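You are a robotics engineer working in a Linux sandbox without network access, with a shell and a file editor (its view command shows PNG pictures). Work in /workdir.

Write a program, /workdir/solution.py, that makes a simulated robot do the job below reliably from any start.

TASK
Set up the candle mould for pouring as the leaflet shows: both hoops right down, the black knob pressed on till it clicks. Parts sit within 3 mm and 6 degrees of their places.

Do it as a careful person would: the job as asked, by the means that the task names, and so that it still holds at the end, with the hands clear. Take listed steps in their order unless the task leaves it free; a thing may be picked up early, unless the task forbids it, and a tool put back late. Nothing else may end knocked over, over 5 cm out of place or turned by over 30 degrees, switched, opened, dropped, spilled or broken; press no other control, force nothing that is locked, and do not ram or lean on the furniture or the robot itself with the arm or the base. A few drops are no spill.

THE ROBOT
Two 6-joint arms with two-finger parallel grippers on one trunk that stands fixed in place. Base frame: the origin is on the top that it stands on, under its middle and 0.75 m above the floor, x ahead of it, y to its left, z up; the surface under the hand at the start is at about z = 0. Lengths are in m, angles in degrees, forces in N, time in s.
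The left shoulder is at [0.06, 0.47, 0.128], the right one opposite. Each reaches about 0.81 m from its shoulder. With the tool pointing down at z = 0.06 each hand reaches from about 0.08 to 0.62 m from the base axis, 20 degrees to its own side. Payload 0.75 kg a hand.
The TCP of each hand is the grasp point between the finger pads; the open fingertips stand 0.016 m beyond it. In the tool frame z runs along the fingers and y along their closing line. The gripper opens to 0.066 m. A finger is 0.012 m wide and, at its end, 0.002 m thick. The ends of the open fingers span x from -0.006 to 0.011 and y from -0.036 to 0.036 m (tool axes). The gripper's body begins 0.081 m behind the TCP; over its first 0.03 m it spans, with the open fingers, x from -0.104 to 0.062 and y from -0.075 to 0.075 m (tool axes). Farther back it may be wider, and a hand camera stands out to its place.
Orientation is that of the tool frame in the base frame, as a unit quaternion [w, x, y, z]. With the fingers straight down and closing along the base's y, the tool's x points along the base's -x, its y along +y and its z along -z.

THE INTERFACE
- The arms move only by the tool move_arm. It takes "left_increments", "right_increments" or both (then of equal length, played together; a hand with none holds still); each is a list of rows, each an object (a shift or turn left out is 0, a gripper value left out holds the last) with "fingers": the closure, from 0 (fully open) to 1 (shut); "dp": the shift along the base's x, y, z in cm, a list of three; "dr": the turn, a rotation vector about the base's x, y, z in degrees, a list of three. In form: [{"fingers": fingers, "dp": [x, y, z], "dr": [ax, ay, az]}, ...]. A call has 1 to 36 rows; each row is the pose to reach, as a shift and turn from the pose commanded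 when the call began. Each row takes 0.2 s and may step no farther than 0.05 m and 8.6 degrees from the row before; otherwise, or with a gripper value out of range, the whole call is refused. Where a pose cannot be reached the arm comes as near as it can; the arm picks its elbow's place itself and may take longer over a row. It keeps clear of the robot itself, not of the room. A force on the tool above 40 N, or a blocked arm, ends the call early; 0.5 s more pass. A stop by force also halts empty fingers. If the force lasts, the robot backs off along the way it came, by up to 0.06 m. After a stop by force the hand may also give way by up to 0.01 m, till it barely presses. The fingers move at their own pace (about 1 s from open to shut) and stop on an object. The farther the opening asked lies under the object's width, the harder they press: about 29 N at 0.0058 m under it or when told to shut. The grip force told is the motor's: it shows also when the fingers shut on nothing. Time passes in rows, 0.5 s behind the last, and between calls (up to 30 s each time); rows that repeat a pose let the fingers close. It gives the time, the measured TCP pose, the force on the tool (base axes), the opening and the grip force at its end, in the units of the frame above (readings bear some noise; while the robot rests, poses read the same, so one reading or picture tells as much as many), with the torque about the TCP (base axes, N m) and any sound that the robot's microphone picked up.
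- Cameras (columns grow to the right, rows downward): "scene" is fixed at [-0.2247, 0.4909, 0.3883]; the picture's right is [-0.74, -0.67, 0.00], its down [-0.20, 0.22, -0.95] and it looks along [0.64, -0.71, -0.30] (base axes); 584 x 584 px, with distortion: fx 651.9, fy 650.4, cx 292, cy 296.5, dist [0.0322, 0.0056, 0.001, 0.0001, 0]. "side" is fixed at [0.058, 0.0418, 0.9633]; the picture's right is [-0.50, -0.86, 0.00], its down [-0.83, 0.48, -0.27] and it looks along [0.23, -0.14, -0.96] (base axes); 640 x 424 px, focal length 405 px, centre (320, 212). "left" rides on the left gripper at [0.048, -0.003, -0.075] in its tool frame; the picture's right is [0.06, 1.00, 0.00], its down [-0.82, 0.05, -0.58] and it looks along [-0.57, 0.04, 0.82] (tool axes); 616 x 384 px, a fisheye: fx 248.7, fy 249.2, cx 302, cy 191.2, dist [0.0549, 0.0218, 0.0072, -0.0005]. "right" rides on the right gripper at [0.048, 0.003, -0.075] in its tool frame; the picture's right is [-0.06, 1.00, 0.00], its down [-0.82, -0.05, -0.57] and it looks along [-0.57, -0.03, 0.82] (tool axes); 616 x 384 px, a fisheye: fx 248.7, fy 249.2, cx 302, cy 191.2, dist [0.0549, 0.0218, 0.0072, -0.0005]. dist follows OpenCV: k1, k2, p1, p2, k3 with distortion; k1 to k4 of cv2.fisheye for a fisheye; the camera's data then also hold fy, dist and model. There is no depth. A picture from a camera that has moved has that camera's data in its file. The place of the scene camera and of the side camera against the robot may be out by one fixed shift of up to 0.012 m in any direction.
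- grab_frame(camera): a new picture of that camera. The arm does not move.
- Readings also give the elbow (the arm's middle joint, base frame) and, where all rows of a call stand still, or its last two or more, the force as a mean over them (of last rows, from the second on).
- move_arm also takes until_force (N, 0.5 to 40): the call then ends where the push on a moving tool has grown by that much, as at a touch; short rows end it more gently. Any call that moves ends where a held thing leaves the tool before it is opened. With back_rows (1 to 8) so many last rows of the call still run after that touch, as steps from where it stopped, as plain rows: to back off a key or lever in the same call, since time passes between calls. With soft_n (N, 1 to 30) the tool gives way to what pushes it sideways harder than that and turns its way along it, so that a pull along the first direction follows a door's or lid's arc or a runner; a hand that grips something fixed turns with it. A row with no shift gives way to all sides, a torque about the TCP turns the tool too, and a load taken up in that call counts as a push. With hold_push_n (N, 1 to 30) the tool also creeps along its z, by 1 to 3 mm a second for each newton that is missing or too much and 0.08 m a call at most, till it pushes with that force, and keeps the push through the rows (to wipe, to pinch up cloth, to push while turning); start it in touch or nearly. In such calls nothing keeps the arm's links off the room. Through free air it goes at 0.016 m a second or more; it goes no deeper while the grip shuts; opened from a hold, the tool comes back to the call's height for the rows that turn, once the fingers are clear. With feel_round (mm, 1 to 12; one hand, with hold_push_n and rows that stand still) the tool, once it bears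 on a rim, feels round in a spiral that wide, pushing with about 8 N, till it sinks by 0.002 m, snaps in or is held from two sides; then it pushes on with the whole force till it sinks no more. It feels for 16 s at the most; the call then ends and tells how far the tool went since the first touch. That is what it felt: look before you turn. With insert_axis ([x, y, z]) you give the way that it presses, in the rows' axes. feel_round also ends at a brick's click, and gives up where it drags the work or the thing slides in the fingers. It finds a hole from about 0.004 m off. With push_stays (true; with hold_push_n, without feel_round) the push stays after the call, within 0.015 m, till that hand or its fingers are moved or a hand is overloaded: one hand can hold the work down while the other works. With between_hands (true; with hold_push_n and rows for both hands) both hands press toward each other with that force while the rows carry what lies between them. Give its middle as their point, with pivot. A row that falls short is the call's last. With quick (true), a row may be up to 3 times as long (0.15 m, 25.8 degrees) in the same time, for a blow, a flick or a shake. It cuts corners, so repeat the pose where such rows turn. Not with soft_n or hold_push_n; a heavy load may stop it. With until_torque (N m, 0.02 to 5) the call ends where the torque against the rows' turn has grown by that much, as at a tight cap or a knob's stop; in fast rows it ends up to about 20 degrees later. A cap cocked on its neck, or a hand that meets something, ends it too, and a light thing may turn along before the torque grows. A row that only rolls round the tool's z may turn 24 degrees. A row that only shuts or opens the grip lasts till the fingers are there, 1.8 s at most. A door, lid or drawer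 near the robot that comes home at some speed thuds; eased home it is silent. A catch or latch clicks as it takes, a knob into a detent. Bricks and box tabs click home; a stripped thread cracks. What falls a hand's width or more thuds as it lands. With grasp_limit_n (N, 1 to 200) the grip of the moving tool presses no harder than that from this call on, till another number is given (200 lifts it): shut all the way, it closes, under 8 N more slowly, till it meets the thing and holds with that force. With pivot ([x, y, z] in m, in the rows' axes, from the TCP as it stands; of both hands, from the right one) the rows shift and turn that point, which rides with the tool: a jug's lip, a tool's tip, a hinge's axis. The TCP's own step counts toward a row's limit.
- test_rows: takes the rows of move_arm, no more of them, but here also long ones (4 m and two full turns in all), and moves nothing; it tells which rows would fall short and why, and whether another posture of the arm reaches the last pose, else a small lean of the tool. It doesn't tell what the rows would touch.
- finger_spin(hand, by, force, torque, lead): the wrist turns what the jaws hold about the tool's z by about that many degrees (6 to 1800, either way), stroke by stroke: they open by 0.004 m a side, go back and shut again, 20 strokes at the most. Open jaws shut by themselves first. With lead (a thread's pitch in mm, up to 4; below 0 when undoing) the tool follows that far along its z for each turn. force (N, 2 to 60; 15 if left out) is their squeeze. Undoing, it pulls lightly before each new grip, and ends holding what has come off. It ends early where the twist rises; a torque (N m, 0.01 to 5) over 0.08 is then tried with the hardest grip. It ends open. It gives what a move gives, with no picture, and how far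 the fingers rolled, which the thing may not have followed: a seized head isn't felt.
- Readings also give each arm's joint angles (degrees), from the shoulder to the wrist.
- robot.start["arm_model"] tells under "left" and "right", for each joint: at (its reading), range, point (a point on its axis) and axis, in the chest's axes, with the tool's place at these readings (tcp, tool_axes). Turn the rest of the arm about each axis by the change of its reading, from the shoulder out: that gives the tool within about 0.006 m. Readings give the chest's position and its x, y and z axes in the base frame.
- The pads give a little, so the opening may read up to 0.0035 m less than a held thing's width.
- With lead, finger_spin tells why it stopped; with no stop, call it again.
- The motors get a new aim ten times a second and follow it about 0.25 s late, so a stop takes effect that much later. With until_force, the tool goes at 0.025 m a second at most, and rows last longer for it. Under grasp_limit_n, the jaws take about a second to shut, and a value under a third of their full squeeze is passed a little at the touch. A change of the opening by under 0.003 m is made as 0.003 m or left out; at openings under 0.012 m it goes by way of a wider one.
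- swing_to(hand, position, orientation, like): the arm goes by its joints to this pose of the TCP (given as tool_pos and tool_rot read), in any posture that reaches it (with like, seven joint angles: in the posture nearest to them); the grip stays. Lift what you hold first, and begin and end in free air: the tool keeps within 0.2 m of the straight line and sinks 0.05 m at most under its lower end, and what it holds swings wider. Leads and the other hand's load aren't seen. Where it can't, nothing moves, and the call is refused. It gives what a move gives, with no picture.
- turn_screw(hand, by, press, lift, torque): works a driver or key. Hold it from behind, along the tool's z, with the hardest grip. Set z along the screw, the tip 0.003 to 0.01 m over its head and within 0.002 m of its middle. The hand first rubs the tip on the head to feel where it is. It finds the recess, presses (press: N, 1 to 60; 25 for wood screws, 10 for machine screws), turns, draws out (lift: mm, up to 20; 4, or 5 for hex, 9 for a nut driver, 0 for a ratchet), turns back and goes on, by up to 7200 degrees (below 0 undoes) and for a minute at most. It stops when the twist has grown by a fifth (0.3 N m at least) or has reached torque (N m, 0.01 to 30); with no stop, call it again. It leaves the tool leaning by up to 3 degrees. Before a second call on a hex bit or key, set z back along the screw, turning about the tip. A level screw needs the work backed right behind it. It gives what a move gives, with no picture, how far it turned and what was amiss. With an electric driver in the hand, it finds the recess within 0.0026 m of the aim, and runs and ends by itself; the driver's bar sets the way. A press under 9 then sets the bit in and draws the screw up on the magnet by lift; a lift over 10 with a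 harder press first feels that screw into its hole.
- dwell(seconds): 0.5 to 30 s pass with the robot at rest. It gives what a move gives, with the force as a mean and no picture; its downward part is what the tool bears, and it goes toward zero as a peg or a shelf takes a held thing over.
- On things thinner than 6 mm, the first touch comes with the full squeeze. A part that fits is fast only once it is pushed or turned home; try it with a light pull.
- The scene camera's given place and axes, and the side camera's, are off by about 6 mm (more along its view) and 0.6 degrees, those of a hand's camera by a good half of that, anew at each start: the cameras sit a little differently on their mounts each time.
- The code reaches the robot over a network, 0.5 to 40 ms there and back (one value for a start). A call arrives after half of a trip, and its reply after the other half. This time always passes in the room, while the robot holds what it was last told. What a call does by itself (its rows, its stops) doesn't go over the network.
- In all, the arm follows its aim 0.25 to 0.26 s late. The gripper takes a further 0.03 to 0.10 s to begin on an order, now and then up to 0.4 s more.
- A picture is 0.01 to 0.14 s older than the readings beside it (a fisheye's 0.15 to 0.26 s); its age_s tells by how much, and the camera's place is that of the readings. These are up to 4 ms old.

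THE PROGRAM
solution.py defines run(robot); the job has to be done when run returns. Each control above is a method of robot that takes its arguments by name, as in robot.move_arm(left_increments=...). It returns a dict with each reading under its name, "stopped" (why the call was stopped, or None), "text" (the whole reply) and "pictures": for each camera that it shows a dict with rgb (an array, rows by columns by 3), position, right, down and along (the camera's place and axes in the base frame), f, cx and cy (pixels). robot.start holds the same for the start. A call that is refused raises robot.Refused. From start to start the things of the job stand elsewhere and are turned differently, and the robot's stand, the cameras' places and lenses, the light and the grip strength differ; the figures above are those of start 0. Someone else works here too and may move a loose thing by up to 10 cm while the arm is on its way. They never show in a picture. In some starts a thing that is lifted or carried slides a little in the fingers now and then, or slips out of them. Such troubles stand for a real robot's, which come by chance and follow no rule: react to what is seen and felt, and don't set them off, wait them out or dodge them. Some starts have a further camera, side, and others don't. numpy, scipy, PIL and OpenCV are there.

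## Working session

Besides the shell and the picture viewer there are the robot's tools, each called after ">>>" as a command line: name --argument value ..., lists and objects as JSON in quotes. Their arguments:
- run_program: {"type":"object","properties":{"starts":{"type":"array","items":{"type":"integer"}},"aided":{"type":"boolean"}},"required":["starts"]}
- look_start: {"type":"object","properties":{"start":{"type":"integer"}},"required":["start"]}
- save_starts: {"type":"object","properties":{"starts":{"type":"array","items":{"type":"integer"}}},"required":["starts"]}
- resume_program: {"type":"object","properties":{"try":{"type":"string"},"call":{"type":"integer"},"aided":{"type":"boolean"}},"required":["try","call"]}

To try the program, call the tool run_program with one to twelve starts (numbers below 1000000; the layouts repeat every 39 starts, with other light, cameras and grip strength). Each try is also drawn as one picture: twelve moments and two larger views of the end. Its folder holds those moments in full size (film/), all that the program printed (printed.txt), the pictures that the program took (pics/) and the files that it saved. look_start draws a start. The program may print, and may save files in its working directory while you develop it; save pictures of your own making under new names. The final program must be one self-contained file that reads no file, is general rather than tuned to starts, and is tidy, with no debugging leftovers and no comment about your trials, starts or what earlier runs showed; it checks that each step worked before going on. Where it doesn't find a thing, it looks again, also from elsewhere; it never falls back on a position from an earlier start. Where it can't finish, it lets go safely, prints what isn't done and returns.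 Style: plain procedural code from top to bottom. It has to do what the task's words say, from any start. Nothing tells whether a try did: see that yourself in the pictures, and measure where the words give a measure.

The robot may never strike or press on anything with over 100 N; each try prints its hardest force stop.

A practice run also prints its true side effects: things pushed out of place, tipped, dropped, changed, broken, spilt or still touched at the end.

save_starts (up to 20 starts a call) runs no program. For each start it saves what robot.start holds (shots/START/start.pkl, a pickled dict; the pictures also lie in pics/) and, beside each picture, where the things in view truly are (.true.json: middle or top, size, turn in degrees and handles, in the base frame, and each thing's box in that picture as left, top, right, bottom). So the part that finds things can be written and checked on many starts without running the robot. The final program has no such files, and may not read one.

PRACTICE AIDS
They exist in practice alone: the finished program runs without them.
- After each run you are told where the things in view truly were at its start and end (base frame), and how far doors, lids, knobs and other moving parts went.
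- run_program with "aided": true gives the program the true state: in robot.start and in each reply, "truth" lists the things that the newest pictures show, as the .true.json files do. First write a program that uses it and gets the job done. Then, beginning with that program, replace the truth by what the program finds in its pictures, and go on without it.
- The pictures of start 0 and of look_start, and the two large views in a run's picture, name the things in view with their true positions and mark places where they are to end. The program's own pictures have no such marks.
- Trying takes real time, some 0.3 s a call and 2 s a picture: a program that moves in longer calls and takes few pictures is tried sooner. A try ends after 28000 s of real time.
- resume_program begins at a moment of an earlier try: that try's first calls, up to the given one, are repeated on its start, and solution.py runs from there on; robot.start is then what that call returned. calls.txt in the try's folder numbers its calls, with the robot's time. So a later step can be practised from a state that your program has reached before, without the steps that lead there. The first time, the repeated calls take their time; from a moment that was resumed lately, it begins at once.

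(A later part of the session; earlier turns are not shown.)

```bash
cd /workdir; cat src/e_plan.py
```

```text
# ---------------------------------------------------------------- planning

# For each part, heights of its foot in mm: where it is clear of the mould, where it meets the rim that it has
# to pass, the stages that it is lowered by and where it rests; and the yaws that it may have, if it shows one.
SEATS = {"pin": dict(clear=42, rim=25, stages=[12.5], rest=15),
         "first half": dict(clear=47, rim=35, stages=[30, 22.5], rest=25, yaws=[-90]),
         "second half": dict(clear=47, rim=35, stages=[30, 22.5], rest=25, yaws=[90]),
         "large hoop": dict(clear=188, rim=125, stages=[119, 105, 91, 81, 70], rest=35),
         "small hoop": dict(clear=188, rim=125, stages=[119, 107, 95, 83], rest=86.5),
         "collar": dict(clear=188, rim=125, stages=[119, 110], rest=113),
         "bar": dict(clear=186, rim=171, stages=[165, 153, 138], rest=141, yaws=[90, -90]),
         "knob": dict(clear=186, rim=171, stages=[165, 156], rest=157.5)}
UNGUIDED = ("bar", "knob")
DETOUR = dict.fromkeys(SHAPES, 3.0) | dict(pin=12.0)

# The hand as boxes (x from, x to, y from, y to, z from, z to); a finger's y counts from its tip.
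FINGER_BOXES = np.array([(-4, 12, 0, 4, 8, 16), (-9, 14, 0, 10, -5, 8), (-15, 17, 1, 17, -22, -5),
                         (-22, 21, 2, 26, -40, -22), (-28, 28, 5, 30, -81, -40)]) * MM
PALM_BOXES = np.array([(-104, 62, -75, 75, -150, -81), (34, 66, -20, 20, -100, -66),
                       (-50, 50, -50, 50, -240, -150)]) * MM
PAD = np.array([4.5, 0, 9]) * MM

# Each kind's radius and height (mm); the width and height at which a round one is pinched; and the greatest slant
# of a grip (degrees) with which it can still be seated.
SIZE = dict(pin=(17.3, 156), half=(23, 100), red=(28.4, 16), blue=(26.5, 16), collar=(29, 28), bar=(33.5, 14),
            knob=(10, 21))
PINCH = dict(red=(56.8, 14), blue=(53, 11), collar=(56, 17), knob=(19.8, 12))
MOST_TILT = dict(pin=85, half=10, red=10, blue=20, collar=40, bar=10, knob=20)
ALL_ROUND = np.arange(0, 360, 15)


def obstacles(*without):
    """Points on all that stands on the board, and on the slope behind it that is kept for the leaflet."""
    z, y = np.meshgrid(np.arange(0, 0.27, 0.015), np.arange(-0.25, 0.25, 0.015))
    slope = np.c_[0.203 + 0.63 * z.ravel(), y.ravel(), z.ravel()]
    bodies = [SCENE["board"], SCENE["base"]] + [part for name, part in PARTS.items() if name not in without]
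    return np.vstack([slope] + [surface_points(b) for b in bodies])


def hand_boxes(opening):
    return np.vstack([FINGER_BOXES + np.array([0, 0, 1, 1, 0, 0]) * opening / 2, PALM_BOXES])


def clearance(tool, opening, cloud, held=None):
    """The least gap between the hand, with what it holds, and the points."""
    X = local(tool, cloud)
    X = X[(np.abs(X[:, :2]) < 0.14).all(1) & (X[:, 2] < 0.05)]
    X[:, 1] = np.abs(X[:, 1])
    boxes = hand_boxes(opening)
    gap = norm(np.maximum(0, np.maximum(boxes[:, ::2] - X[:, None], X[:, None] - boxes[:, 1::2]))).min(initial=0.035)
    if held:
        radius, height = np.array(SIZE[held["kind"]]) * MM
        X = local(carried(tool, held), cloud)
        if held["kind"] == "pin":
            radius = np.where(X[:, 2] > 0.03, 3 * MM, radius)
        beside, beyond = norm(X[:, :2]) - radius, np.maximum(-X[:, 2], X[:, 2] - height)
        gap = min(gap, np.hypot(np.maximum(beside, 0), np.maximum(beyond, 0)).min())
    return gap


def palm_height(tool):
    corners = np.array([(b[i], s * b[3], b[k]) for b in PALM_BOXES for i in (0, 1) for s in (-1, 1) for k in (4, 5)])
    return world(tool, corners)[:, 2].min()


def lowest_point(part):
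    r, z = part["solids"][0]["profile"].T
    upness = part["R"][2, 2]
    return part["p"][2] + (z * upness - r * np.sqrt(max(0, 1 - upness ** 2))).min()


def fingertips(tool, opening):
    return world(tool, lattice([-1 * MM, 11.3 * MM], [-opening / 2, opening / 2], [15.6 * MM]))


def headroom(tool, held=None):
    """How high the hand, with what it holds, is over the mat."""
    tips = fingertips(tool, FULL_OPENING)[:, 2].min()
    return min(palm_height(tool), tips, lowest_point(carried(tool, held)) if held else np.inf) - MAT


def raised(pose, dz):
    return dict(pose, p=pose["p"] + dz * UP)


def backed(tool, distance):
    return dict(tool, p=world(tool, [0, 0, -distance]))


def tool_for(part, held):
    """The tool's pose that gives a held part the pose of part."""
    R = part["R"] @ held["R"].T
    return dict(p=part["p"] - R @ held["p"], R=R)


def grip(kind, yaw, tilt, pinch, width, slack, cost):
    """A part's pose in the tool's axes with its point pinch between the pads, which come in width + slack apart."""
    R, pinch = upright(yaw * DEG, tilt * DEG).T, np.array(pinch) * MM
    return dict(p=PAD - R @ pinch, R=R, kind=kind, solids=SHAPES[kind], pinch=pinch, width=width * MM,
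                opening=min(FULL_OPENING, (width + slack) * MM), cost=cost + max(2 * tilt, -3.5 * tilt) * DEG)


def grips(part):
    """The grips on a part, cheapest first, in groups that differ only by a turn that the part doesn't show."""
    kind, groups = part["kind"], []
    for slack, cost in ((14, 0), (8, 1.5)):
        if kind == "bar":
            groups += [[grip(kind, yaw, 0, (x, 0, z), width, slack, cost + abs(x) / 8)] for yaw in (0, 180)
                       for x, z, width in ((0, 10, 16), (-4, 10, 16), (4, 10, 16), (-22, 9, 12), (22, 9, 12))]
            groups += [[grip(kind, yaw, 0, (0, 0, 16), 16, slack, cost + 2)] for yaw in ALL_ROUND]
        elif kind == "half" and stands(part):
            groups += [[grip(kind, yaw, 0, (8, 0, 90), 42, slack, cost)] for yaw in (0, 180)]
            groups += [[grip(kind, angle + side, tilt, rz(angle * DEG) @ (19.5, 0, 90), 3, slack, cost + 2)]
                       for angle in (0, -25, 25, -50, 50) for side in (-90, 90) for tilt in (0, 20)]
        elif kind == "half":
            slants = [(tilt * way, z) for tilt in range(55, 126, 10) for way in (1, -1) for z in (35, 50, 74)]
            groups += [[grip(kind, yaw, tilt, (x, 0, z), 46 - 3 * (z > 60), slack, cost + x / 10 + abs(50 - z) / 20)]
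                       for yaw in (0, 180) for x in (2, 10.5) for tilt, z in slants]
        elif kind == "pin":
            for tilt in range(0, 81, 10):
                heights = [(156 - 64 / np.cos(tilt * DEG), 0)] if tilt < 55 else [(50, 0), (35, 0.5), (64, 1), (80, 4)]
                groups += [[grip(kind, yaw, tilt, (0, 0, z), 6, 2 * slack, cost + more) for yaw in ALL_ROUND]
                           for z, more in heights]
        else:
            width, z = PINCH[kind]
            groups += [[grip(kind, yaw, tilt, (0, 0, z + 2 * np.sin(2 * tilt * DEG)), width, slack, cost)
                        for yaw in ALL_ROUND] for tilt in range(0, 81, 10)]
    return sorted(groups, key=lambda group: group[0]["cost"])


def tilt_of(held):
    return np.arccos(np.clip(-held["R"][2, 2], -1, 1))


def strain(hand, poses):
    """How awkward the poses are for the arm; infinite if one is out of reach."""
    worst = 0
    for pose in poses:
        q = joints_to(hand, pose)
        if q is None or palm_height(pose) < MAT + 0.008:
            return np.inf
        q = q / DEG
        worst = max(worst, max(0, 45 - q[2]) / 15 + max(0, q[2] - 150) / 15 + (q[3] / 45) ** 2
                    + max(0, 30 - q[4], q[4] - 110) / 15 + (q[5] / 200) ** 2 + max(0, abs(q[5]) - 150) / 8)
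    return worst


def pose_cost(hand, poses, opening, cloud):
    """How awkward and how crowded the poses are for a hand; the first is the lowest."""
    tips = fingertips(poses[0], opening)
    cost = strain(hand, poses) if (tips[:, 2] > ground(tips[:, :2])).all() else np.inf
    gap = min(clearance(pose, opening, cloud) for pose in poses) if cost < np.inf else 0
    return cost + 3 * max(0, 1 - gap / 0.018) ** 2 + (4 * MM / gap) ** 2 if gap > 1.5 * MM else np.inf


def lifted(hand, pose, z):
    """The pose at another height, drawn toward the shoulder as far as the arm's reach asks; None if that fails."""
    back = ARM[hand]["errors"][6:8] - pose["p"][:2]
    for share in np.arange(0, 0.45, 0.03):
        moved = dict(p=np.r_[pose["p"][:2] + share * back, z], R=pose["R"])
        q = joints_to(hand, moved)
        if q is not None and q[2] > 25 * DEG:
            return moved
    return None


def ways_between(hand, start, goal):
    """Lists of waypoints that go up, across (round about, perhaps) and down; short and low ones first."""
    way = goal["p"] - start["p"] + 1e-9
    side = np.cross(UP, way) / norm(way[:2])
    lowest = 0 if ARM[hand]["holds"] or norm(way[:2]) < 0.04 else 0.15
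    ups, downs = ([pose for pose in [end] + [lifted(hand, end, z) for z in np.arange(end["p"][2] + 0.025, 0.335, 0.025)]
                   if pose and pose["p"][2] > lowest] for end in (start, goal))
    halfway = tool_at(ARM[hand]["errors"], (ARM[hand]["q"] + joints_to(hand, goal)) / 2)["R"]
    bends = [[lifted(hand, dict(p=start["p"] + way / 2 + bend * side, R=halfway), z)]
             for bend in (0, -0.06, 0.06, -0.12, 0.12, -0.2, 0.2) for z in np.arange(0.05, 0.335, 0.04) if z > lowest]
    ways = [[start, up] + bend + [down, goal] for up in ups for down in downs for bend in [[]] + bends if all(bend)]

    def effort(poses):
        p = np.array([pose["p"] for pose in poses])
        return norm(np.diff(p, axis=0)) @ (0.4 + p[1:, 2] + p[:-1, 2]) + 0.01 * len(p)
    return sorted(ways, key=effort)


def route(hand, goal, opening):
    """Waypoints on a clear way to a tool pose.  Near its ends the way may be as tight as they are."""
    arm, cloud, start = ARM[hand], obstacles(), tool_of(hand)
    if joints_to(hand, goal) is None:
        raise RuntimeError(f"the {hand} hand can't reach {goal['p'].round(3)}")

    def gap(tool):
        return min(clearance(tool, opening, cloud, arm["holds"]), headroom(tool, arm["holds"]))

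    def leeway(a, b):
        q = [arm["q"] if pose is start else joints_to(hand, pose) for pose in (a, b)]
        tools = [tool_at(arm["errors"], q) for q in joint_path(hand, *q, 0.015)]
        gaps = [(gap(tool), min(tight + 0.2 * norm(tool["p"] - p) for p, tight in ends)) for tool in tools]
        return min((gap for gap, enough in gaps if gap < enough), default=np.inf)

    ends = [(pose["p"], gap(pose) - 0.3 * abs(gap(pose)) - 0.001) for pose in (start, goal)]
    ways, known = ways_between(hand, start, goal), {}
    for margin in (0.02, 0.01, 0.005, 0.002):
        for poses in ways:
            legs = [(a, b) for a, b in zip(poses, poses[1:]) if a is not b]
            for a, b in sorted(legs, key=lambda leg: (id(leg[0]), id(leg[1])) not in known):
                if (id(a), id(b)) not in known:
                    known[id(a), id(b)] = leeway(a, b)
                if known[id(a), id(b)] < margin:
                    break
            else:
                return [b for _, b in legs]
    raise RuntimeError(f"the {hand} hand finds no clear way")


def viewpoint(hand, point, back, height, swing=0.0):
    """A tool pose from which the camera looks at a point from the side of its own arm."""
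    away = point[:2] - ARM[hand]["errors"][6:8]
    yaw = np.arctan2(away[1], away[0]) + swing
    for more, tilt in lattice(np.arange(0, 0.4, 0.03), np.array([0, 10, 20]) * DEG):
        pose = dict(p=np.r_[point[:2], height] - rz(yaw)[:, 0] * (back + more), R=upright(yaw, tilt))
        if strain(hand, [pose]) < 1 and clearance(pose, FULL_OPENING, obstacles()) > 0.015:
            return pose
    raise RuntimeError(f"the {hand} hand finds no place to look from")


def hover(part, held):
    """The tool's pose drawn back from its grip on a part, with the fingertips well clear of that."""
    ends = world(held, np.outer([0, SIZE[part["kind"]][1] * MM], UP))
    return backed(tool_for(part, held), max(0.045, 0.04 - ends[:, 2].min()))


def handling_cost(hand, part, held, cloud):
    """How awkward it is for a hand to take the part up, or put it down, with this grip."""
    tool = tool_for(part, held)
    return pose_cost(hand, [tool, backed(tool, 0.022), hover(part, held)], held["opening"], cloud)


def cheapest(options):
    return min(options, key=lambda option: option[0])


def seat_plan(hand, name, held, cloud):
    """The best yaw at which a hand can bring the part it holds to its seat, as (cost, yaw).

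    The base is at the end of the left arm's reach, so that arm seats only the pin, which doesn't stand safely.
    """
    seat, options = SEATS[name], [(np.inf, 0)]
    cloud = cloud[norm(cloud[:, :2]) > 0.035]
    fit_grip = norm(held["pinch"][:2]) < 15 * MM and tilt_of(held) < (MOST_TILT[held["kind"]] + 8) * DEG
    if fit_grip and (hand == "right" or name == "pin"):
        for yaw in np.array(seat.get("yaws", ALL_ROUND)) * DEG:
            low, high = (tool_for(dict(p=z * MM * UP, R=rz(yaw)), held) for z in (seat["stages"][-1], seat["clear"]))
            cost = pose_cost(hand, [low, high, backed(low, 0.05)], held["opening"], cloud)
            options.append((cost + 2 * (hand == "left"), yaw))
    return cheapest(options)


def landing(place, held):
    """A part's pose as it is let go on a place.  A squat one in a slanting grip leans, to keep the hand off the mat."""
    lean = 0 if held["kind"] in ("pin", "half") else np.clip(tilt_of(held) - 30 * DEG, 0, 28 * DEG)
    axis = np.cross(UP, tool_for(place, held)["R"][:, 2])
    part = dict(place, R=turn(lean * axis / (norm(axis) + 1e-9)) @ place["R"])
    return raised(part, MAT - surface_points(part)[:, 2].min())


def detours(held):
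    """How often a part must be put down if this grip can't seat it: twice for a half that it can't even stand up."""
    return 2 if held["kind"] == "half" and palm_height(tool_for(dict(p=0 * UP, R=np.eye(3)), held)) < 0.012 else 1


def take_plan(name, part, cloud, hands, most_detours):
    """The best hand and grip for a part, as (cost, hand, grip); one that can't seat it costs detours."""
    best = (np.inf, None, None)
    for group in grips(part):
        detour = DETOUR[part["kind"]] * detours(group[0]) ** 2 if detours(group[0]) <= most_detours else np.inf
        for hand in hands:
            if group[0]["cost"] < best[0]:
                cost, held = cheapest((handling_cost(hand, part, held, cloud), held) for held in group)
                if cost + held["cost"] < best[0]:
                    cost += held["cost"] + min(seat_plan(hand, name, held, cloud)[0], detour)
                    best = cheapest([best, (cost, hand, held)])
    return best


def can_take(name, cloud):
    return take_plan(name, PARTS[name], cloud, HANDS, 2)[0] < np.inf


def first_to_take(name):
    """The part itself, or a loose neighbour that has to be moved before a hand can get at it."""
    if not can_take(name, obstacles(name)):
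        for other in neighbours(name):
            if can_take(name, obstacles(name, other)) and can_take(other, obstacles(other)):
                return other
    return name


def lying_as_held(held):
    """A long part at rest on its side, rolled so that the hand that holds it is above."""
    down = held["R"][2]
    if held["kind"] == "half":
        return resting("half", 90 if down[0] > 0 else -90)
    model = resting("pin", LEANS["pin"][0])
    return dict(model, R=model["R"] @ rz(-np.arctan2(down[1], down[0])))


def best_place(hand, held, model, due):
    """Where to rest a held part as the model does: good to take it up again, and away from the part that is due."""
    name, kind, cloud, best = held["name"], held["kind"], obstacles(), (np.inf, None)
    points, tree = surface_points(model), cKDTree(cloud[:, :2])
    spots = lattice(np.arange(-0.12, 0.16, 0.02), span(0.34, 0.02))
    spots = spots[(tree.query(spots)[0] > SIZE[kind][0] * MM + 0.018) & (np.abs(spots).max(1) > 0.08)]
    if due in PARTS:
        spots = spots[norm(spots - middle(PARTS[due])[:2]) > 0.14]
    reach = np.max([norm(spots - ARM[h]["errors"][6:8]) for h in (hand, "right")], 0)
    slant, more = np.sin(tilt_of(held)) * stands(model), int(kind == "half" and not stands(model))
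    for tried, spot in enumerate(spots[np.argsort(np.abs(reach - 0.4 - 0.1 * slant))]):
        options = []
        for yaw in ALL_ROUND * DEG:
            frame = dict(p=np.r_[spot, MAT], R=rz(yaw))
            place, under = carried(frame, model), world(frame, points)[:, :2]
            if on_mat(under, 0).all() and tree.query(under)[0].min() > 0.015:
                options.append((handling_cost(hand, landing(place, held), held, cloud), place))
        for cost, place in sorted(options, key=lambda option: option[0])[:1 if kind in RINGS and stands(model) else 8]:
            if cost < best[0]:
                best = cheapest([best, (cost + take_plan(name, place, cloud, ["right"], more)[0], place)])
        if best[0] < (1 if stands(model) else 5) + 3 * more + 0.04 * tried:
            break
    return best[1]


def rest_plan(hand, held, due):
    """Where a hand should put its part: upright if it can, but a pin that is held from the side is laid down."""
    sideways = held["kind"] in ("pin", "half") and np.sin(tilt_of(held)) > 0.8
    models = [] if sideways and (held["kind"] == "pin" or detours(held) > 1) else [resting(held["kind"], 0)]
    for model in models + ([lying_as_held(held)] if sideways else []):
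        place = best_place(hand, held, model, due)
        if place:
            return place
    raise LookupError("there is no place to put it")
```

```bash
cd /workdir; cat src/f_do.py src/x_run.py src/z_dev.py; cat final.sh build.sh dev/hook_drop3.py
```

```text
# ---------------------------------------------------------------- handling

def closure(opening):
    return float(np.clip(1 - opening / FULL_OPENING, 0, 1))


def set_fingers(robot, hand, opening):
    arm = ARM[hand]
    return send(robot, hand, [arm["q"] - sag(arm["q"]) + arm["bias"]] * (4 if opening else 7), closure(opening))


def retire(robot, hand):
    """Take a hand out to its side by a clear way."""
    home = robot_pose(hand, *PARK[hand])
    if norm(tool_of(hand)["p"] - home["p"]) > 0.03:
        go(robot, hand, route(hand, home, ARM[hand]["opening"]))


def travel(robot, hand, goal, opening=None):
    """Take a hand to a pose by a clear way, with the other arm out of it."""
    retire(robot, "left" if hand == "right" else "right")
    poses = route(hand, goal, max(opening or 0, ARM[hand]["opening"]))
    go(robot, hand, poses, None if opening is None else closure(opening))


def settle(robot, hand, goal, point, tolerance, tries=5):
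    """Nudge the tool until its point lies, sideways, within tolerance of where the goal pose has it."""
    for _ in range(tries):
        miss = world(goal, point) - world(tool_of(hand), point)
        if norm(miss[:2]) < tolerance and abs(miss[2]) < 1.5 * MM:
            break
        go(robot, hand, [goal], step=0.004)
    trace("settle", _, world(goal, point) - world(tool_of(hand), point))


def view(robot, hand, point, back, height, swing=0.0):
    travel(robot, hand, viewpoint(hand, point, back, height, swing), FULL_OPENING)
    return look(robot, hand)


def held_part(hand):
    return carried(tool_of(hand), ARM[hand]["holds"])


def foot_height(hand):
    return held_part(hand)["p"][2] / MM


def gripping(hand, held):
    return max(1.2 * MM, held["width"] - 7 * MM) < ARM[hand]["opening"] < held["width"] + 4.5 * MM


def centred(held):
    """A held part as the shut fingers have it: midway between the pads, and flat against them."""
    axis, pinch = held["R"][:, 2], world(held, held["pinch"])
    level = turn(np.cross(axis, axis * [1, 0, 1]))
    return dict(held, R=level @ held["R"], p=pinch * [1, 0, 1] + level @ (held["p"] - pinch))


def check_held(robot, hand):
    """Measure how the part sits in the fingers; it may have slid or swung."""
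    cam, held = look(robot, hand), ARM[hand]["holds"]
    if not gripping(hand, held):
        raise RuntimeError("it is no longer in the fingers")
    ARM[hand]["holds"] = relative(cam["tool"], fit_held(cam, held))
    trace("held", cam, carried(cam["tool"], ARM[hand]["holds"]), held)
    if norm(rotvec(ARM[hand]["holds"]["R"] @ held["R"].T)) > 8 * DEG:
        raise RuntimeError("it has swung in the fingers")
    return cam


def fit_held(cam, held):
    """Fit a held part to a picture.  It stays as it sat unless it has clearly moved between the pads."""
    tool = cam["tool"]
    part, others, pad = carried(tool, held), surroundings(cam, held["name"]), world(tool, PAD)
    turns = lattice([0], span(12, 1.0), [0]) * DEG @ tool["R"].T
    shifts = lattice(span(7.2, 1.2), span(0.8, 0.8), span(10, 2.0)) * MM @ tool["R"].T
    cov = spread([1.5, 3, 2], [2, 0.7, 2], tool["R"], tool["R"])
    same, moved = refine([cam], part, others, cov, FINE, local(part, pad)), []
    for swing in [0] if held["kind"] == "half" else span(40, 20) * DEG:
        guess = turned(part, turn(swing * tool["R"][:, 1]), pad)
        guess = best_shift([cam], guess, others, pad, turns, shifts)
        moved.append(refine([cam], guess, others, cov, FINE, local(guess, pad)))
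    best = max(moved, key=lambda part: part["support"] * part["fit"])
    return best if clearly_better(best, same) else same


def check_base(cam):
    """The base has a little play in its brackets: note where it is now."""
    cov = spread([0.01, 0.01, 0.3], [0.4, 0.4, 0.01])
    SCENE["base"] = refine([cam], SCENE["base"], [SCENE["board"]] + things(cam), cov, FINE)


def lose(name, why):
    LAST_SEEN[name] = middle(PARTS.pop(name)) * [1, 1, 0]
    raise RuntimeError(why)


def check_loose(cam, name):
    """Note where a loose part is now, or give it up as lost if it isn't about where it was."""
    part = fit_loose([cam], PARTS[name], name)
    trace("fit", cam, part, PARTS[name])
    if part["fit"] < (0.22 if stands(part) else 0.13):
        lose(name, "it isn't where it was")
    PARTS[name] = part


def in_sight(hand, tool, point):
    cam = dict(ARM[hand]["lens"], **carried(tool, ARM[hand]["mount"]))
    return in_view(cam, project(cam, point + 0.015 * np.vstack([np.eye(3), -np.eye(3)]))).all()


def search(robot, name):
    """Look for a part: first round where it was last seen, then all over the board.  True if it was found."""
    cams, near = [], LAST_SEEN.pop(name, None)
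    if near is not None:
        hand = min(HANDS, key=lambda h: norm(near - ARM[h]["errors"][6:9]) + 0.1 * (h == "left"))
        for back, swing in ((0.06, 0), (0.0, 50 * DEG), (0.0, -50 * DEG)):
            cams.append(view(robot, hand, near, back, 0.24, swing))
            if len(cams) > 1 and find_again(cams, name):
                return True
    for hand in HANDS:
        for pose in SURVEY[hand]:
            if clearance(robot_pose(hand, *pose), FULL_OPENING, obstacles()) > 0.015:
                travel(robot, hand, robot_pose(hand, *pose), FULL_OPENING)
                cams.append(look(robot, hand))
    return find_again(cams, name)


def grasp(robot, name):
    """Shut the fingers of the better hand on a part, checking its place on the way.  Gives that hand."""
    _, hand, held = take_plan(name, PARTS[name], obstacles(name), HANDS, 2)
    trace("take", name, _, hand, held)
    if hand is None:
        lose(name, "neither hand can get at it")
    if in_sight(hand, hover(PARTS[name], held), PARTS[name]["p"]):
        travel(robot, hand, hover(PARTS[name], held), held["opening"])
        check_loose(look(robot, hand), name)
    else:
        check_loose(view(robot, hand, PARTS[name]["p"], 0.05, 0.2), name)
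        travel(robot, hand, hover(PARTS[name], held), held["opening"])
    go(robot, hand, [hover(PARTS[name], held), tool_for(PARTS[name], held)], step=0.012)
    check_loose(look(robot, hand), name)
    settle(robot, hand, tool_for(PARTS[name], held), PAD, 1.0 * MM, 3)
    set_fingers(robot, hand, 0)
    trace("shut", hand, ARM[hand]["opening"])
    if not gripping(hand, held):
        lose(name, "the fingers missed it")
    part = relative(tool_of(hand), PARTS.pop(name))
    ARM[hand]["holds"] = centred(dict(held, name=name, p=part["p"], R=part["R"], taken_at=tool_of(hand)))
    return hand


def take(robot, name):
    hand = grasp(robot, name)
    go(robot, hand, [raised(tool_of(hand), 0.02)], step=0.012)


def let_go(robot, hand):
    part = held_part(hand)
    set_fingers(robot, hand, part["opening"])
    PARTS[part["name"]], ARM[hand]["holds"] = part, None
    withdraw(robot, hand)


def withdraw(robot, hand):
    """Draw the empty hand back along its fingers until nothing is near them."""
    tool, opening, cloud, goal = tool_of(hand), ARM[hand]["opening"], obstacles(), None
    tight = min(0.008, 0.5 * clearance(tool, opening, cloud))
    for back in np.arange(0.02, 0.15, 0.01):
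        pose = backed(tool, back)
        if joints_to(hand, pose) is None or (back > 0.05 and clearance(pose, opening, cloud) < tight):
            break
        goal = pose
        if clearance(pose, 0, cloud) > 0.016 and headroom(pose) > 0.03:
            break
    if goal:
        go(robot, hand, [goal], step=0.012)


def put_down(robot, hand, due):
    """Put the held part on the mat, where the right hand can take it well."""
    arm = ARM[hand]
    name, place = arm["holds"]["name"], rest_plan(hand, arm["holds"], due)

    def over_place(height):
        return raised(tool_for(landing(place, arm["holds"]), arm["holds"]), height)

    travel(robot, hand, over_place(0.02))
    check_held(robot, hand)
    settle(robot, hand, over_place(0.005), arm["holds"]["p"], 2 * MM, 2)
    go(robot, hand, [over_place(-0.002)], step=0.004, free=False)
    trace("foot", "put", held_part(hand))
    let_go(robot, hand)
    PARTS[name] = dict(place, name=name, p=np.r_[PARTS[name]["p"][:2], place["p"][2]])


def put_back(robot, hand):
    """Put the held part back where it was taken from."""
    goal = ARM[hand]["holds"]["taken_at"]
    travel(robot, hand, raised(goal, 0.02))
    go(robot, hand, [goal], step=0.004, free=False)
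    let_go(robot, hand)


def over_base(hand, z, yaw, aside=(0, 0)):
    """The tool's pose that stands the held part over the base: its foot z mm high, and aside (mm) off the axis."""
    p = SCENE["base"]["p"] * [1, 1, 0] + rz(yaw) @ np.r_[aside, z] * MM
    return tool_for(dict(p=p, R=rz(yaw)), ARM[hand]["holds"])


def dip(robot, hand, yaw, aside):
    """Dip the pin's spigot into its hole with the shoulder alone, so that no other joint jerks it aside."""
    arm, rim = ARM[hand], SEATS["pin"]["rim"]
    way = jacobian(chain(arm["q"] + arm["errors"][:6]), held_part(hand)["p"] - arm["errors"][6:9])[3:, 1]
    start = over_base(hand, rim, yaw, aside)
    settle(robot, hand, dict(start, p=start["p"] + 2.5 * MM * way / way[2]), arm["holds"]["p"], 0.45 * MM, 8)
    swing = (rim - 4 - foot_height(hand)) * MM / way[2]
    drive(robot, hand, [arm["q"] + [0, share * swing, 0, 0, 0, 0] for share in (0.4, 0.7, 1)], free=False)
    trace("foot", "dip", held_part(hand))
    return foot_height(hand) < rim - 1.7


def lower(robot, hand, name, yaw, aside):
    """Lower the held part by its stages.  False if it comes to rest too high."""
    seat = SEATS[name]
    if name != "pin":
        settle(robot, hand, over_base(hand, seat["rim"] + 2.5, yaw, aside), ARM[hand]["holds"]["p"], 0.6 * MM)
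    elif not dip(robot, hand, yaw, aside):
        return False
    for z in seat["stages"]:
        go(robot, hand, [over_base(hand, z, yaw, aside)], step=0.004, free=False)
        trace("foot", z, held_part(hand))
        if foot_height(hand) > max(z, seat["rest"]) + 3.4:
            return False
    return True


def clicked():
    return "snap" in SCENE["heard"] or "click" in SCENE["heard"]


def press_home(robot, hand, yaw):
    """Press the knob harder and harder until it clicks."""
    for z in (152, 148, 143, 137, 130):
        go(robot, hand, [over_base(hand, z, yaw)], step=0.003, free=False)
        trace("foot", z, held_part(hand))
        if clicked():
            break
    return clicked()


def leave_seated(robot, hand, name, yaw):
    """Let go of a seated part.  The pin leans as bar and knob are left, so they are first set over the axis."""
    if name in UNGUIDED:
        settle(robot, hand, over_base(hand, SEATS[name]["rest"] - 0.5, yaw), ARM[hand]["holds"]["p"], 0.7 * MM, 4)
    let_go(robot, hand)


def seat_part(robot, hand, name, yaw):
    """Bring the held part over the mould, line it up by sight and lower it; lift it and try again if it sticks.

    A half comes in from its own side.  Later tries aim at points round the measured axis.
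    """
    seat, side = SEATS[name], np.array([KINDS[name] == "half", 0.0])
    travel(robot, hand, over_base(hand, seat["clear"], yaw, 55 * side))
    check_base(check_held(robot, hand))
    if side.any() or seat["clear"] - seat["rim"] > 30:
        go(robot, hand, [over_base(hand, seat["clear"], yaw, 55 * side),
                         over_base(hand, seat["rim"] + 9, yaw, 8 * side)], step=0.01)
        check_base(check_held(robot, hand))
    for attempt in range(14):
        SCENE["heard"] = ""
        aside = 0.5 * side + 0.5 * np.sqrt(max(0, attempt - 1)) * rz(2.4 * attempt)[:2, 0]
        if lower(robot, hand, name, yaw, aside) and (name != "knob" or press_home(robot, hand, yaw)):
            leave_seated(robot, hand, name, yaw)
            return
        go(robot, hand, [over_base(hand, seat["rim"] + 7, yaw, 1.5 * side)], step=0.006, free=False)
        check_base(check_held(robot, hand))
    raise RuntimeError("it won't go down")


def yaw_for(part):
    """The yaw nearest to its own that a part may have on the mould."""
    yaw = np.arctan2(part["R"][1, 0], part["R"][0, 0])
    allowed = np.array(SEATS[part["name"]].get("yaws", [yaw / DEG])) * DEG
    return allowed[np.abs(wrap(allowed - yaw)).argmin()]


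def in_place(name, yaw=0.0):
    p = SCENE["base"]["p"] * [1, 1, 0] + SEATS[name]["rest"] * MM * UP
    return dict(body(SHAPES[KINDS[name]], p, rz(yaw)), kind=KINDS[name], name=name)


def fit_seated(cams, place):
    """Fit a part on the mould.  It is in its place unless it is clearly higher, aside or askew."""
    seat, others = SEATS[place["name"]], surroundings(None, place["name"])
    play = 12 if place["name"] in UNGUIDED else 0
    tilt, spin = dict(pin=(6, 0), half=(6, 30), bar=(0, 90), knob=(6, 0)).get(place["kind"], (21, 0))
    shifts = lattice(span(play, 1), span(play, 1), np.arange(-2, seat["rim"] - seat["rest"] + 6)) * MM
    turns = lattice(span(tilt, 3), span(tilt, 3), span(spin, 3)) * DEG
    guess = best_shift(cams, place, others, place["p"], np.zeros((1, 3)), shifts)
    guess = best_shift(cams, guess, others, guess["p"], turns, np.outer(span(4, 1), UP) * MM)
    cov = spread([2, 2, 4], [0.6 + play / 8, 0.6 + play / 8, 3])
    there, moved = (refine(cams, part, others, cov, FINE) for part in (place, guess))
    return moved if clearly_better(moved, there) else there


def judge(robot, name):
    """Look at the mould from two sides and note where the part has come to rest.  True if that is its place."""
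    place, height = in_place(name, yaw_for(PARTS[name])), 0.16 if SEATS[name]["rest"] < 100 else 0.21
    cams = [view(robot, "right", place["p"], 0.09, height, swing * DEG) for swing in (-35, 35)]
    least_fit = 0.36 if PARTS[name].get("guessed") else 0.25
    PARTS[name] = part = fit_seated(cams, place)
    trace("judge", cams[-1], part, place)
    if part["fit"] < least_fit:
        lose(name, "it isn't on the mould")
    error, aside = relative(place, part), 2 * MM if name in UNGUIDED else 3 * MM
    if norm(error["p"][:2]) > aside or abs(error["p"][2]) > 2.5 * MM or norm(rotvec(error["R"])) > 4.5 * DEG:
        return False
    PARTS[name] = place
    return name != "knob" or clicked()


def ease_down(robot, name):
    """Grip a part that sits too high or askew on the mould, straighten it and press it down.  True if it went."""
    hand = grasp(robot, name)
    yaw, rest = yaw_for(held_part(hand)), SEATS[name]["rest"]
    for z in (foot_height(hand) + 2, rest - 5):
        go(robot, hand, [over_base(hand, z, yaw)], step=0.004, free=False)
    trace("foot", "ease", held_part(hand))
    down = press_home(robot, hand, yaw) if name == "knob" else foot_height(hand) < rest + 2.5
    leave_seated(robot, hand, name, yaw)
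    return down


def recover(robot):
    """After a mishap: give up a part that has left the fingers, lift one that hasn't, and draw an empty hand back."""
    for hand, arm in ARM.items():
        if arm["holds"]:
            heed(robot.dwell(seconds=1.5))
            part = held_part(hand)
            at_mould = norm(part["p"][:2]) < 0.02
            if not gripping(hand, part):
                LAST_SEEN[part["name"]], arm["holds"] = middle(part) * [1, 1, 0], None
                if at_mould:
                    PARTS[part["name"]] = dict(part, p=part["p"] * UP, R=rz(yaw_for(part)), guessed=True)
            elif at_mould and lowest_point(part) < SEATS[part["name"]]["clear"] * MM - 0.005:
                rise = SEATS[part["name"]]["clear"] * MM - lowest_point(part)
                go(robot, hand, [raised(tool_of(hand), rise)], step=0.01, free=False)
        if not arm["holds"] and tool_of(hand)["p"][2] < 0.2:
            set_fingers(robot, hand, min(FULL_OPENING, arm["opening"] + 0.006))
            withdraw(robot, hand)


def install(robot, name):
    """Get one part into its place, whatever state it is in.  True once it is seen there, or felt there thrice."""
    felt, sought, troubled = 0, 0, False
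    for _ in range(24):
        trace("mark", name)
        try:
            if troubled:
                troubled = False
                recover(robot)
            hand = next((hand for hand in HANDS if ARM[hand]["holds"]), None)
            if hand:
                held = ARM[hand]["holds"]
                cost, yaw = seat_plan(hand, held["name"], held, obstacles())
                if held["name"] != name or cost > DETOUR[held["kind"]]:
                    put_down(robot, hand, name)
                else:
                    seat_part(robot, hand, name, yaw)
            elif name not in PARTS:
                if not search(robot, name):
                    if sought == 2:
                        raise LookupError("it is nowhere to be seen")
                    print(f"{name}: it isn't on the board; it may have fallen onto the mould")
                    PARTS[name], sought = dict(in_place(name), guessed=True), sought + 1
            elif not on_mould(PARTS[name]):
                take(robot, first_to_take(name))
            elif judge(robot, name) or felt == 3:
                return True
            else:
                felt += ease_down(robot, name)
        except RuntimeError as trouble:
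            print(f"{name}: {trouble}")
            troubled = True
    return False


def find_parts(robot, cams):
    """Find all the parts before a hand goes down among them.  One that doesn't show is sought again in its turn."""
    for name in reversed(KINDS):
        find(cams, name)
    for name in KINDS:
        if name not in PARTS:
            try:
                search(robot, name)
            except RuntimeError as trouble:
                print(f"{name}: {trouble}")


def stand_clear(robot):
    """Put back what is still held and take both hands away."""
    for attempt in range(4):
        try:
            if attempt:
                recover(robot)
            for hand in sorted(HANDS, key=lambda hand: not ARM[hand]["holds"]):
                if ARM[hand]["holds"]:
                    put_back(robot, hand)
                retire(robot, hand)
            return
        except RuntimeError as trouble:
            print(f"clearing up: {trouble}")


def run(robot):
    wake(robot)
    todo = list(KINDS)
    try:
        find_parts(robot, get_bearings(robot))
        while todo and install(robot, todo[0]):
            todo.pop(0)
    except Exception as trouble:
        print(f"{todo[0]}: {trouble}")
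    stand_clear(robot)
    print("Not done: " + ", ".join(todo) if todo else "The mould is set up.")
# ======== development harness (not part of the final program)
import pickle as _pk, os as _os, time as _time, copy as _copy, builtins as _bi
_LOG=[]; _HOOK=[]; _OUT=[]
_REPLAY=_os.environ.get('REPLAY')
def _note(*a):
    t=' '.join(str(x) for x in a); _OUT.append(t)
    if _REPLAY: _bi.print(t)
def print(*a):
    _note('!!',*a)
    if not _REPLAY: _bi.print('[%d]'%(len(_LOG)-1),' '.join(map(str,a)).replace('the commanded pose is now the measured one','')[:110])
def trace(tag,*a):
    for h in _HOOK: h(tag,*a)
class _Rec:
    def __init__(s,robot): s._r=robot; s.start=robot.start; s.Refused=robot.Refused; _LOG.append(('start',{},robot.start))
    def __getattr__(s,n):
        f=getattr(s._r,n)
        def call(**k):
            r=f(**k); _LOG.append((n,k,r))
            ex=[l for l in r['text'].split('\n') if not l.startswith(('t:','left_','right_','chest','left joints','right joints'))]
            if n!='grab_frame' and (ex or r['stopped']): _note('  call',len(_LOG)-1,ex)
            return r
        return call
_run=run
def run(robot):
    t0=_time.process_time()
    try: _run(_Rec(robot))
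    except Exception:
        import traceback; _note(traceback.format_exc()); print(traceback.format_exc().strip().split('\n')[-1])
    finally:
        _note('cpu %.0f s, calls %d, pictures %d'%(_time.process_time()-t0,len(_LOG)-1,_npic()))
        if not _REPLAY: _pk.dump(_LOG,open('log.pkl','wb')); open('notes.txt','w').write('\n'.join(_OUT)+'\n')
def _say(tag,*a):
    f=lambda v,k=1e3: '('+' '.join('%.1f'%(x*k) for x in v)+')'
    if tag=='settle': _note('  settle',a[0],f(a[1]))
    if tag=='register' and (a[1]['fit']<0.45 or a[2]<6 and norm(relative(a[1],a[0])['p']-a[0]['p'])>0.003): _note('  register pic%d %.2f/%.0f'%(_npic(),a[1]['fit'],a[1]['support']),f(relative(a[1],a[0])['p']-a[0]['p']))
    if tag in('fit','judge'): _note('  %s pic%d %s %.2f/%.0f'%(tag,_npic(),a[1].get('name'),a[1]['fit'],a[1]['support']),f(a[1]['p']),'moved',f(a[1]['p']-a[2]['p']),f(rotvec(a[1]['R']@a[2]['R'].T),1/DEG))
    if tag=='held':
        h=relative(a[0]['tool'],a[1]); _note('  held pic%d %s %.2f/%.0f'%(_npic(),a[1]['name'],a[1]['fit'],a[1]['support']),'at',f(a[1]['p']),'change',f(h['p']-a[2]['p']),f(rotvec(h['R']@a[2]['R'].T),1/DEG))
    if tag=='base' and norm(a[1]['p']-SCENE['base']['p'])>0.0007: _note('  base %.2f/%.0f'%(a[1]['fit'],a[1]['support']),f(a[1]['p']))
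    if tag=='take': _note('  take',a[0],'%.2f'%a[1],a[2],a[3] and 'tilt %.0f open %.0f pinch %s'%(tilt_of(a[3])/DEG,a[3]['opening']*1e3,f(a[3]['pinch'])),f(PARTS[a[0]]['p']))
    if tag=='shut': _note('  shut %.1f'%(a[1]*1e3))
    if tag=='foot': _note('  foot',a[0],f(a[1]['p']),_LOG[-1][2]['left_contact_force' if ARM['left']['holds'] else 'right_contact_force'])
    if tag=='mark':
        _note('== %s (call %d, pic %d)'%(a[0],len(_LOG)-1,_npic()))
        if not _REPLAY: _pk.dump((ARM,SCENE,PARTS,LAST_SEEN),open('mark_%d.pkl'%(len(_LOG)-1),'wb'))
def _npic(): return sum(n=='grab_frame' for n,k,r in _LOG)
def _resume(robot,path):
    a,s,p,l=_pk.load(open('/workdir/runs/'+path,'rb')); ARM.update(a); SCENE.update(s); PARTS.update(p); LAST_SEEN.update(l)
_HOOK.append(_say)

def standing(kind, spot, yaw=0.0):
    return dict(body(SHAPES[kind], np.r_[spot, MAT], rz(yaw)), kind=kind)
#!/bin/bash
cd /workdir; python3 - <<'PY'
import glob,re
parts=[open(f).read().strip('\n') for f in sorted(glob.glob('src/[a-w]_*.py'))+['src/x_run.py']]
s='\n\n\n'.join(parts)+'\n'
s=re.sub(r'^ +trace\(.*\)\n','',s,flags=re.M)
open('solution.py','w').write(s)
PY
#!/bin/bash
cd /workdir; cat src/[a-w]_*.py src/${1:-x_run}.py src/z_dev.py > solution.py

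# dev: drop parts once, somewhere on the way (to the mould or to a resting place)
_drive=drive; _travel=travel; _DROPPED=set(); _ARMED=[]
def travel(robot,hand,goal,opening=None):
    retire(robot,"left" if hand=="right" else "right")
    h=ARM[hand]['holds']
    if h and h['name'] in WHICH and h['name'] not in _DROPPED: _ARMED.append(h['name'])
    _travel(robot,hand,goal,opening)
def drive(robot,hand,path,fingers=None,free=True):
    if _ARMED and ARM[hand]['holds']:
        name=_ARMED.pop(); _DROPPED.add(name)
        rng=np.random.default_rng(int(ARM['left']['lens']['focal'][0]*1000)+len(name))
        k=max(1,int(len(path)*rng.uniform(*SHARE)))
        _drive(robot,hand,path[:k],fingers,free)
        _note('  DROP',name,held_part(hand)['p'].round(3),k,len(path))
        _drive(robot,hand,(path[k:]+[path[-1]]*3)[:3],0.0,False)
        raise RuntimeError('dropped by the harness')
    return _drive(robot,hand,path,fingers,free)
_install=install
def install(robot,name):
    return name in UPTO and _install(robot,name)
```

```bash
cd /workdir/dev; cat t17.py; cat show.py; cat collect.py; python3 show.py 030_start163:19,20,21 030_start189:19,20,21 | tail -5
```

```text
"""t17.py RUN:name[:pic,pic]  -> run find() and list the candidates"""
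from collect import *
import time
S=load(); ims=[]
def hook(tag,*a):
    if tag=='candidate': p=a[2]; print('   floor %.0f lean %.0f score %.2f fit %.2f/%.0f'%(a[3]*1e3,a[4],a[1],p['fit'],p['support']),(S.middle(p)*1e3).round(),p['R'][:,2]) if p['fit']>.25 else 0
S._HOOK[:]=[hook]
for a in sys.argv[1:]:
    run,name,*pics=a.split(':'); D=collect(run); name=name.replace('_',' ')
    if pics:
        pics=list(map(int,pics[0].split(','))); state(S,D['looks'][pics[0]]); cams=[full(S,D,D['looks'][p]['cam'],p) for p in pics]
    else:
        cams=survey(S,D); S.PARTS.clear(); S.SCENE.update(board=S.body(S.BOARD),base=S.body(S.BASE))
        for h in S.HANDS: S.ARM[h]['holds']=None
    t=time.time(); print(a); ok=S.find(cams,name); print('  ->',ok,'%.1fs'%(time.time()-t))
    if ok:
        b=S.PARTS[name]; cam=S.watching(cams,S.middle(b))[0]; u,v=S.project(cam,S.middle(b)).astype(int); u=np.clip(u,100,516); v=np.clip(v,90,294)
        ims.append(draw(cam,[(S.seen_edges(cam,b,S.surroundings(None,name))['uv'],(255,0,255))],2.2,(u-100,v-90,u+100,v+90),text=a[4:]))
if ims: tile(ims,4)
"""show.py RUN:pic,pic ... [z] [raw]"""
from collect import *
S=load(); ims=[]
for a in sys.argv[1:]:
    if ':' not in a: continue
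    run,pics=a.split(':'); D=collect(run)
    for p in map(int,pics.split(',')):
        es=[e for e in D['events'] if e['pic']==p]; sets=[]
        if es:
            e=es[-1]; state(S,e); cam=full(S,D,e['cam'],p)
            if 'raw' not in sys.argv: sets=[(S.seen_edges(cam,e['part'],S.surroundings(cam,e['part'].get('name')))['uv'],(255,0,255)),(S.seen_edges(cam,S.body(S.BOARD+S.BASE),S.things(cam))['uv'],(0,255,255))]
        else: cam=dict(img=D['rgb'][p-1].astype(np.float32))
        ims.append(draw(cam,sets,2.2 if 'z' in sys.argv else 1,(175,0,435,220) if 'z' in sys.argv else None,text=f'{run[4:]} {p}'))
tile(ims,3)
"""Replay runs with their own solution.py and store every picture with the state at that time."""
from rp import *
import copy,io,contextlib
def collect(run):
    out=f'/workdir/runs/{run}/cams.pkl'
    if os.path.exists(out): return pickle.load(open(out,'rb'))
    S=load(f'/workdir/runs/{run}/solution.py'); D=dict(events=[],survey=None)
    def slim(cam): return {k:v for k,v in cam.items() if k not in('img','green','looks','grain','free')}
    def hook(tag,*a):
        if tag in('fit','held','judge'): D['events'].append(dict(tag=tag,pic=S._npic(),cam=slim(a[0]),part=a[1],was=a[2],PARTS=dict(S.PARTS),SCENE=dict(S.SCENE),holds={h:S.ARM[h]['holds'] for h in S.HANDS}))
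    D['looks']={}; lk=S.look
    def l(robot,hand):
        c=lk(robot,hand); D['looks'][S._npic()]=dict(cam=slim(c),PARTS=dict(S.PARTS),SCENE=dict(S.SCENE),holds={h:S.ARM[h]['holds'] for h in S.HANDS}); return c
    S.look=l
    gb=S.get_bearings
    def g(robot):
        c=gb(robot); D['survey']=[slim(x) for x in c]; return c
    S.get_bearings=g; S._HOOK.append(hook); F=Fake(run)
    with contextlib.redirect_stdout(io.StringIO()):
        try: S.run(F)
        except End: pass
    D['rgb']=[list(r['pictures'].values())[0]['rgb'] for n,k,r in F.L if n=='grab_frame']
    pickle.dump(D,open(out,'wb')); return D
def full(S,D,cam,pic):
    img=S.blur(D['rgb'][pic-1],0.6); return dict(cam,img=img,green=S.greenness(img))
def survey(S,D): return [full(S,D,c,i+1) for i,c in enumerate(D['survey'])]
def state(S,e):
    S.PARTS.clear(); S.PARTS.update(e['PARTS']); S.SCENE.update(e['SCENE'])
    for h in S.HANDS: S.ARM[h]['holds']=e['holds'][h]
if __name__=='__main__':
    from multiprocessing import Pool
    def f(r): collect(r); return r
    with Pool(2) as p: print(p.map(f,sys.argv[1:]))
```

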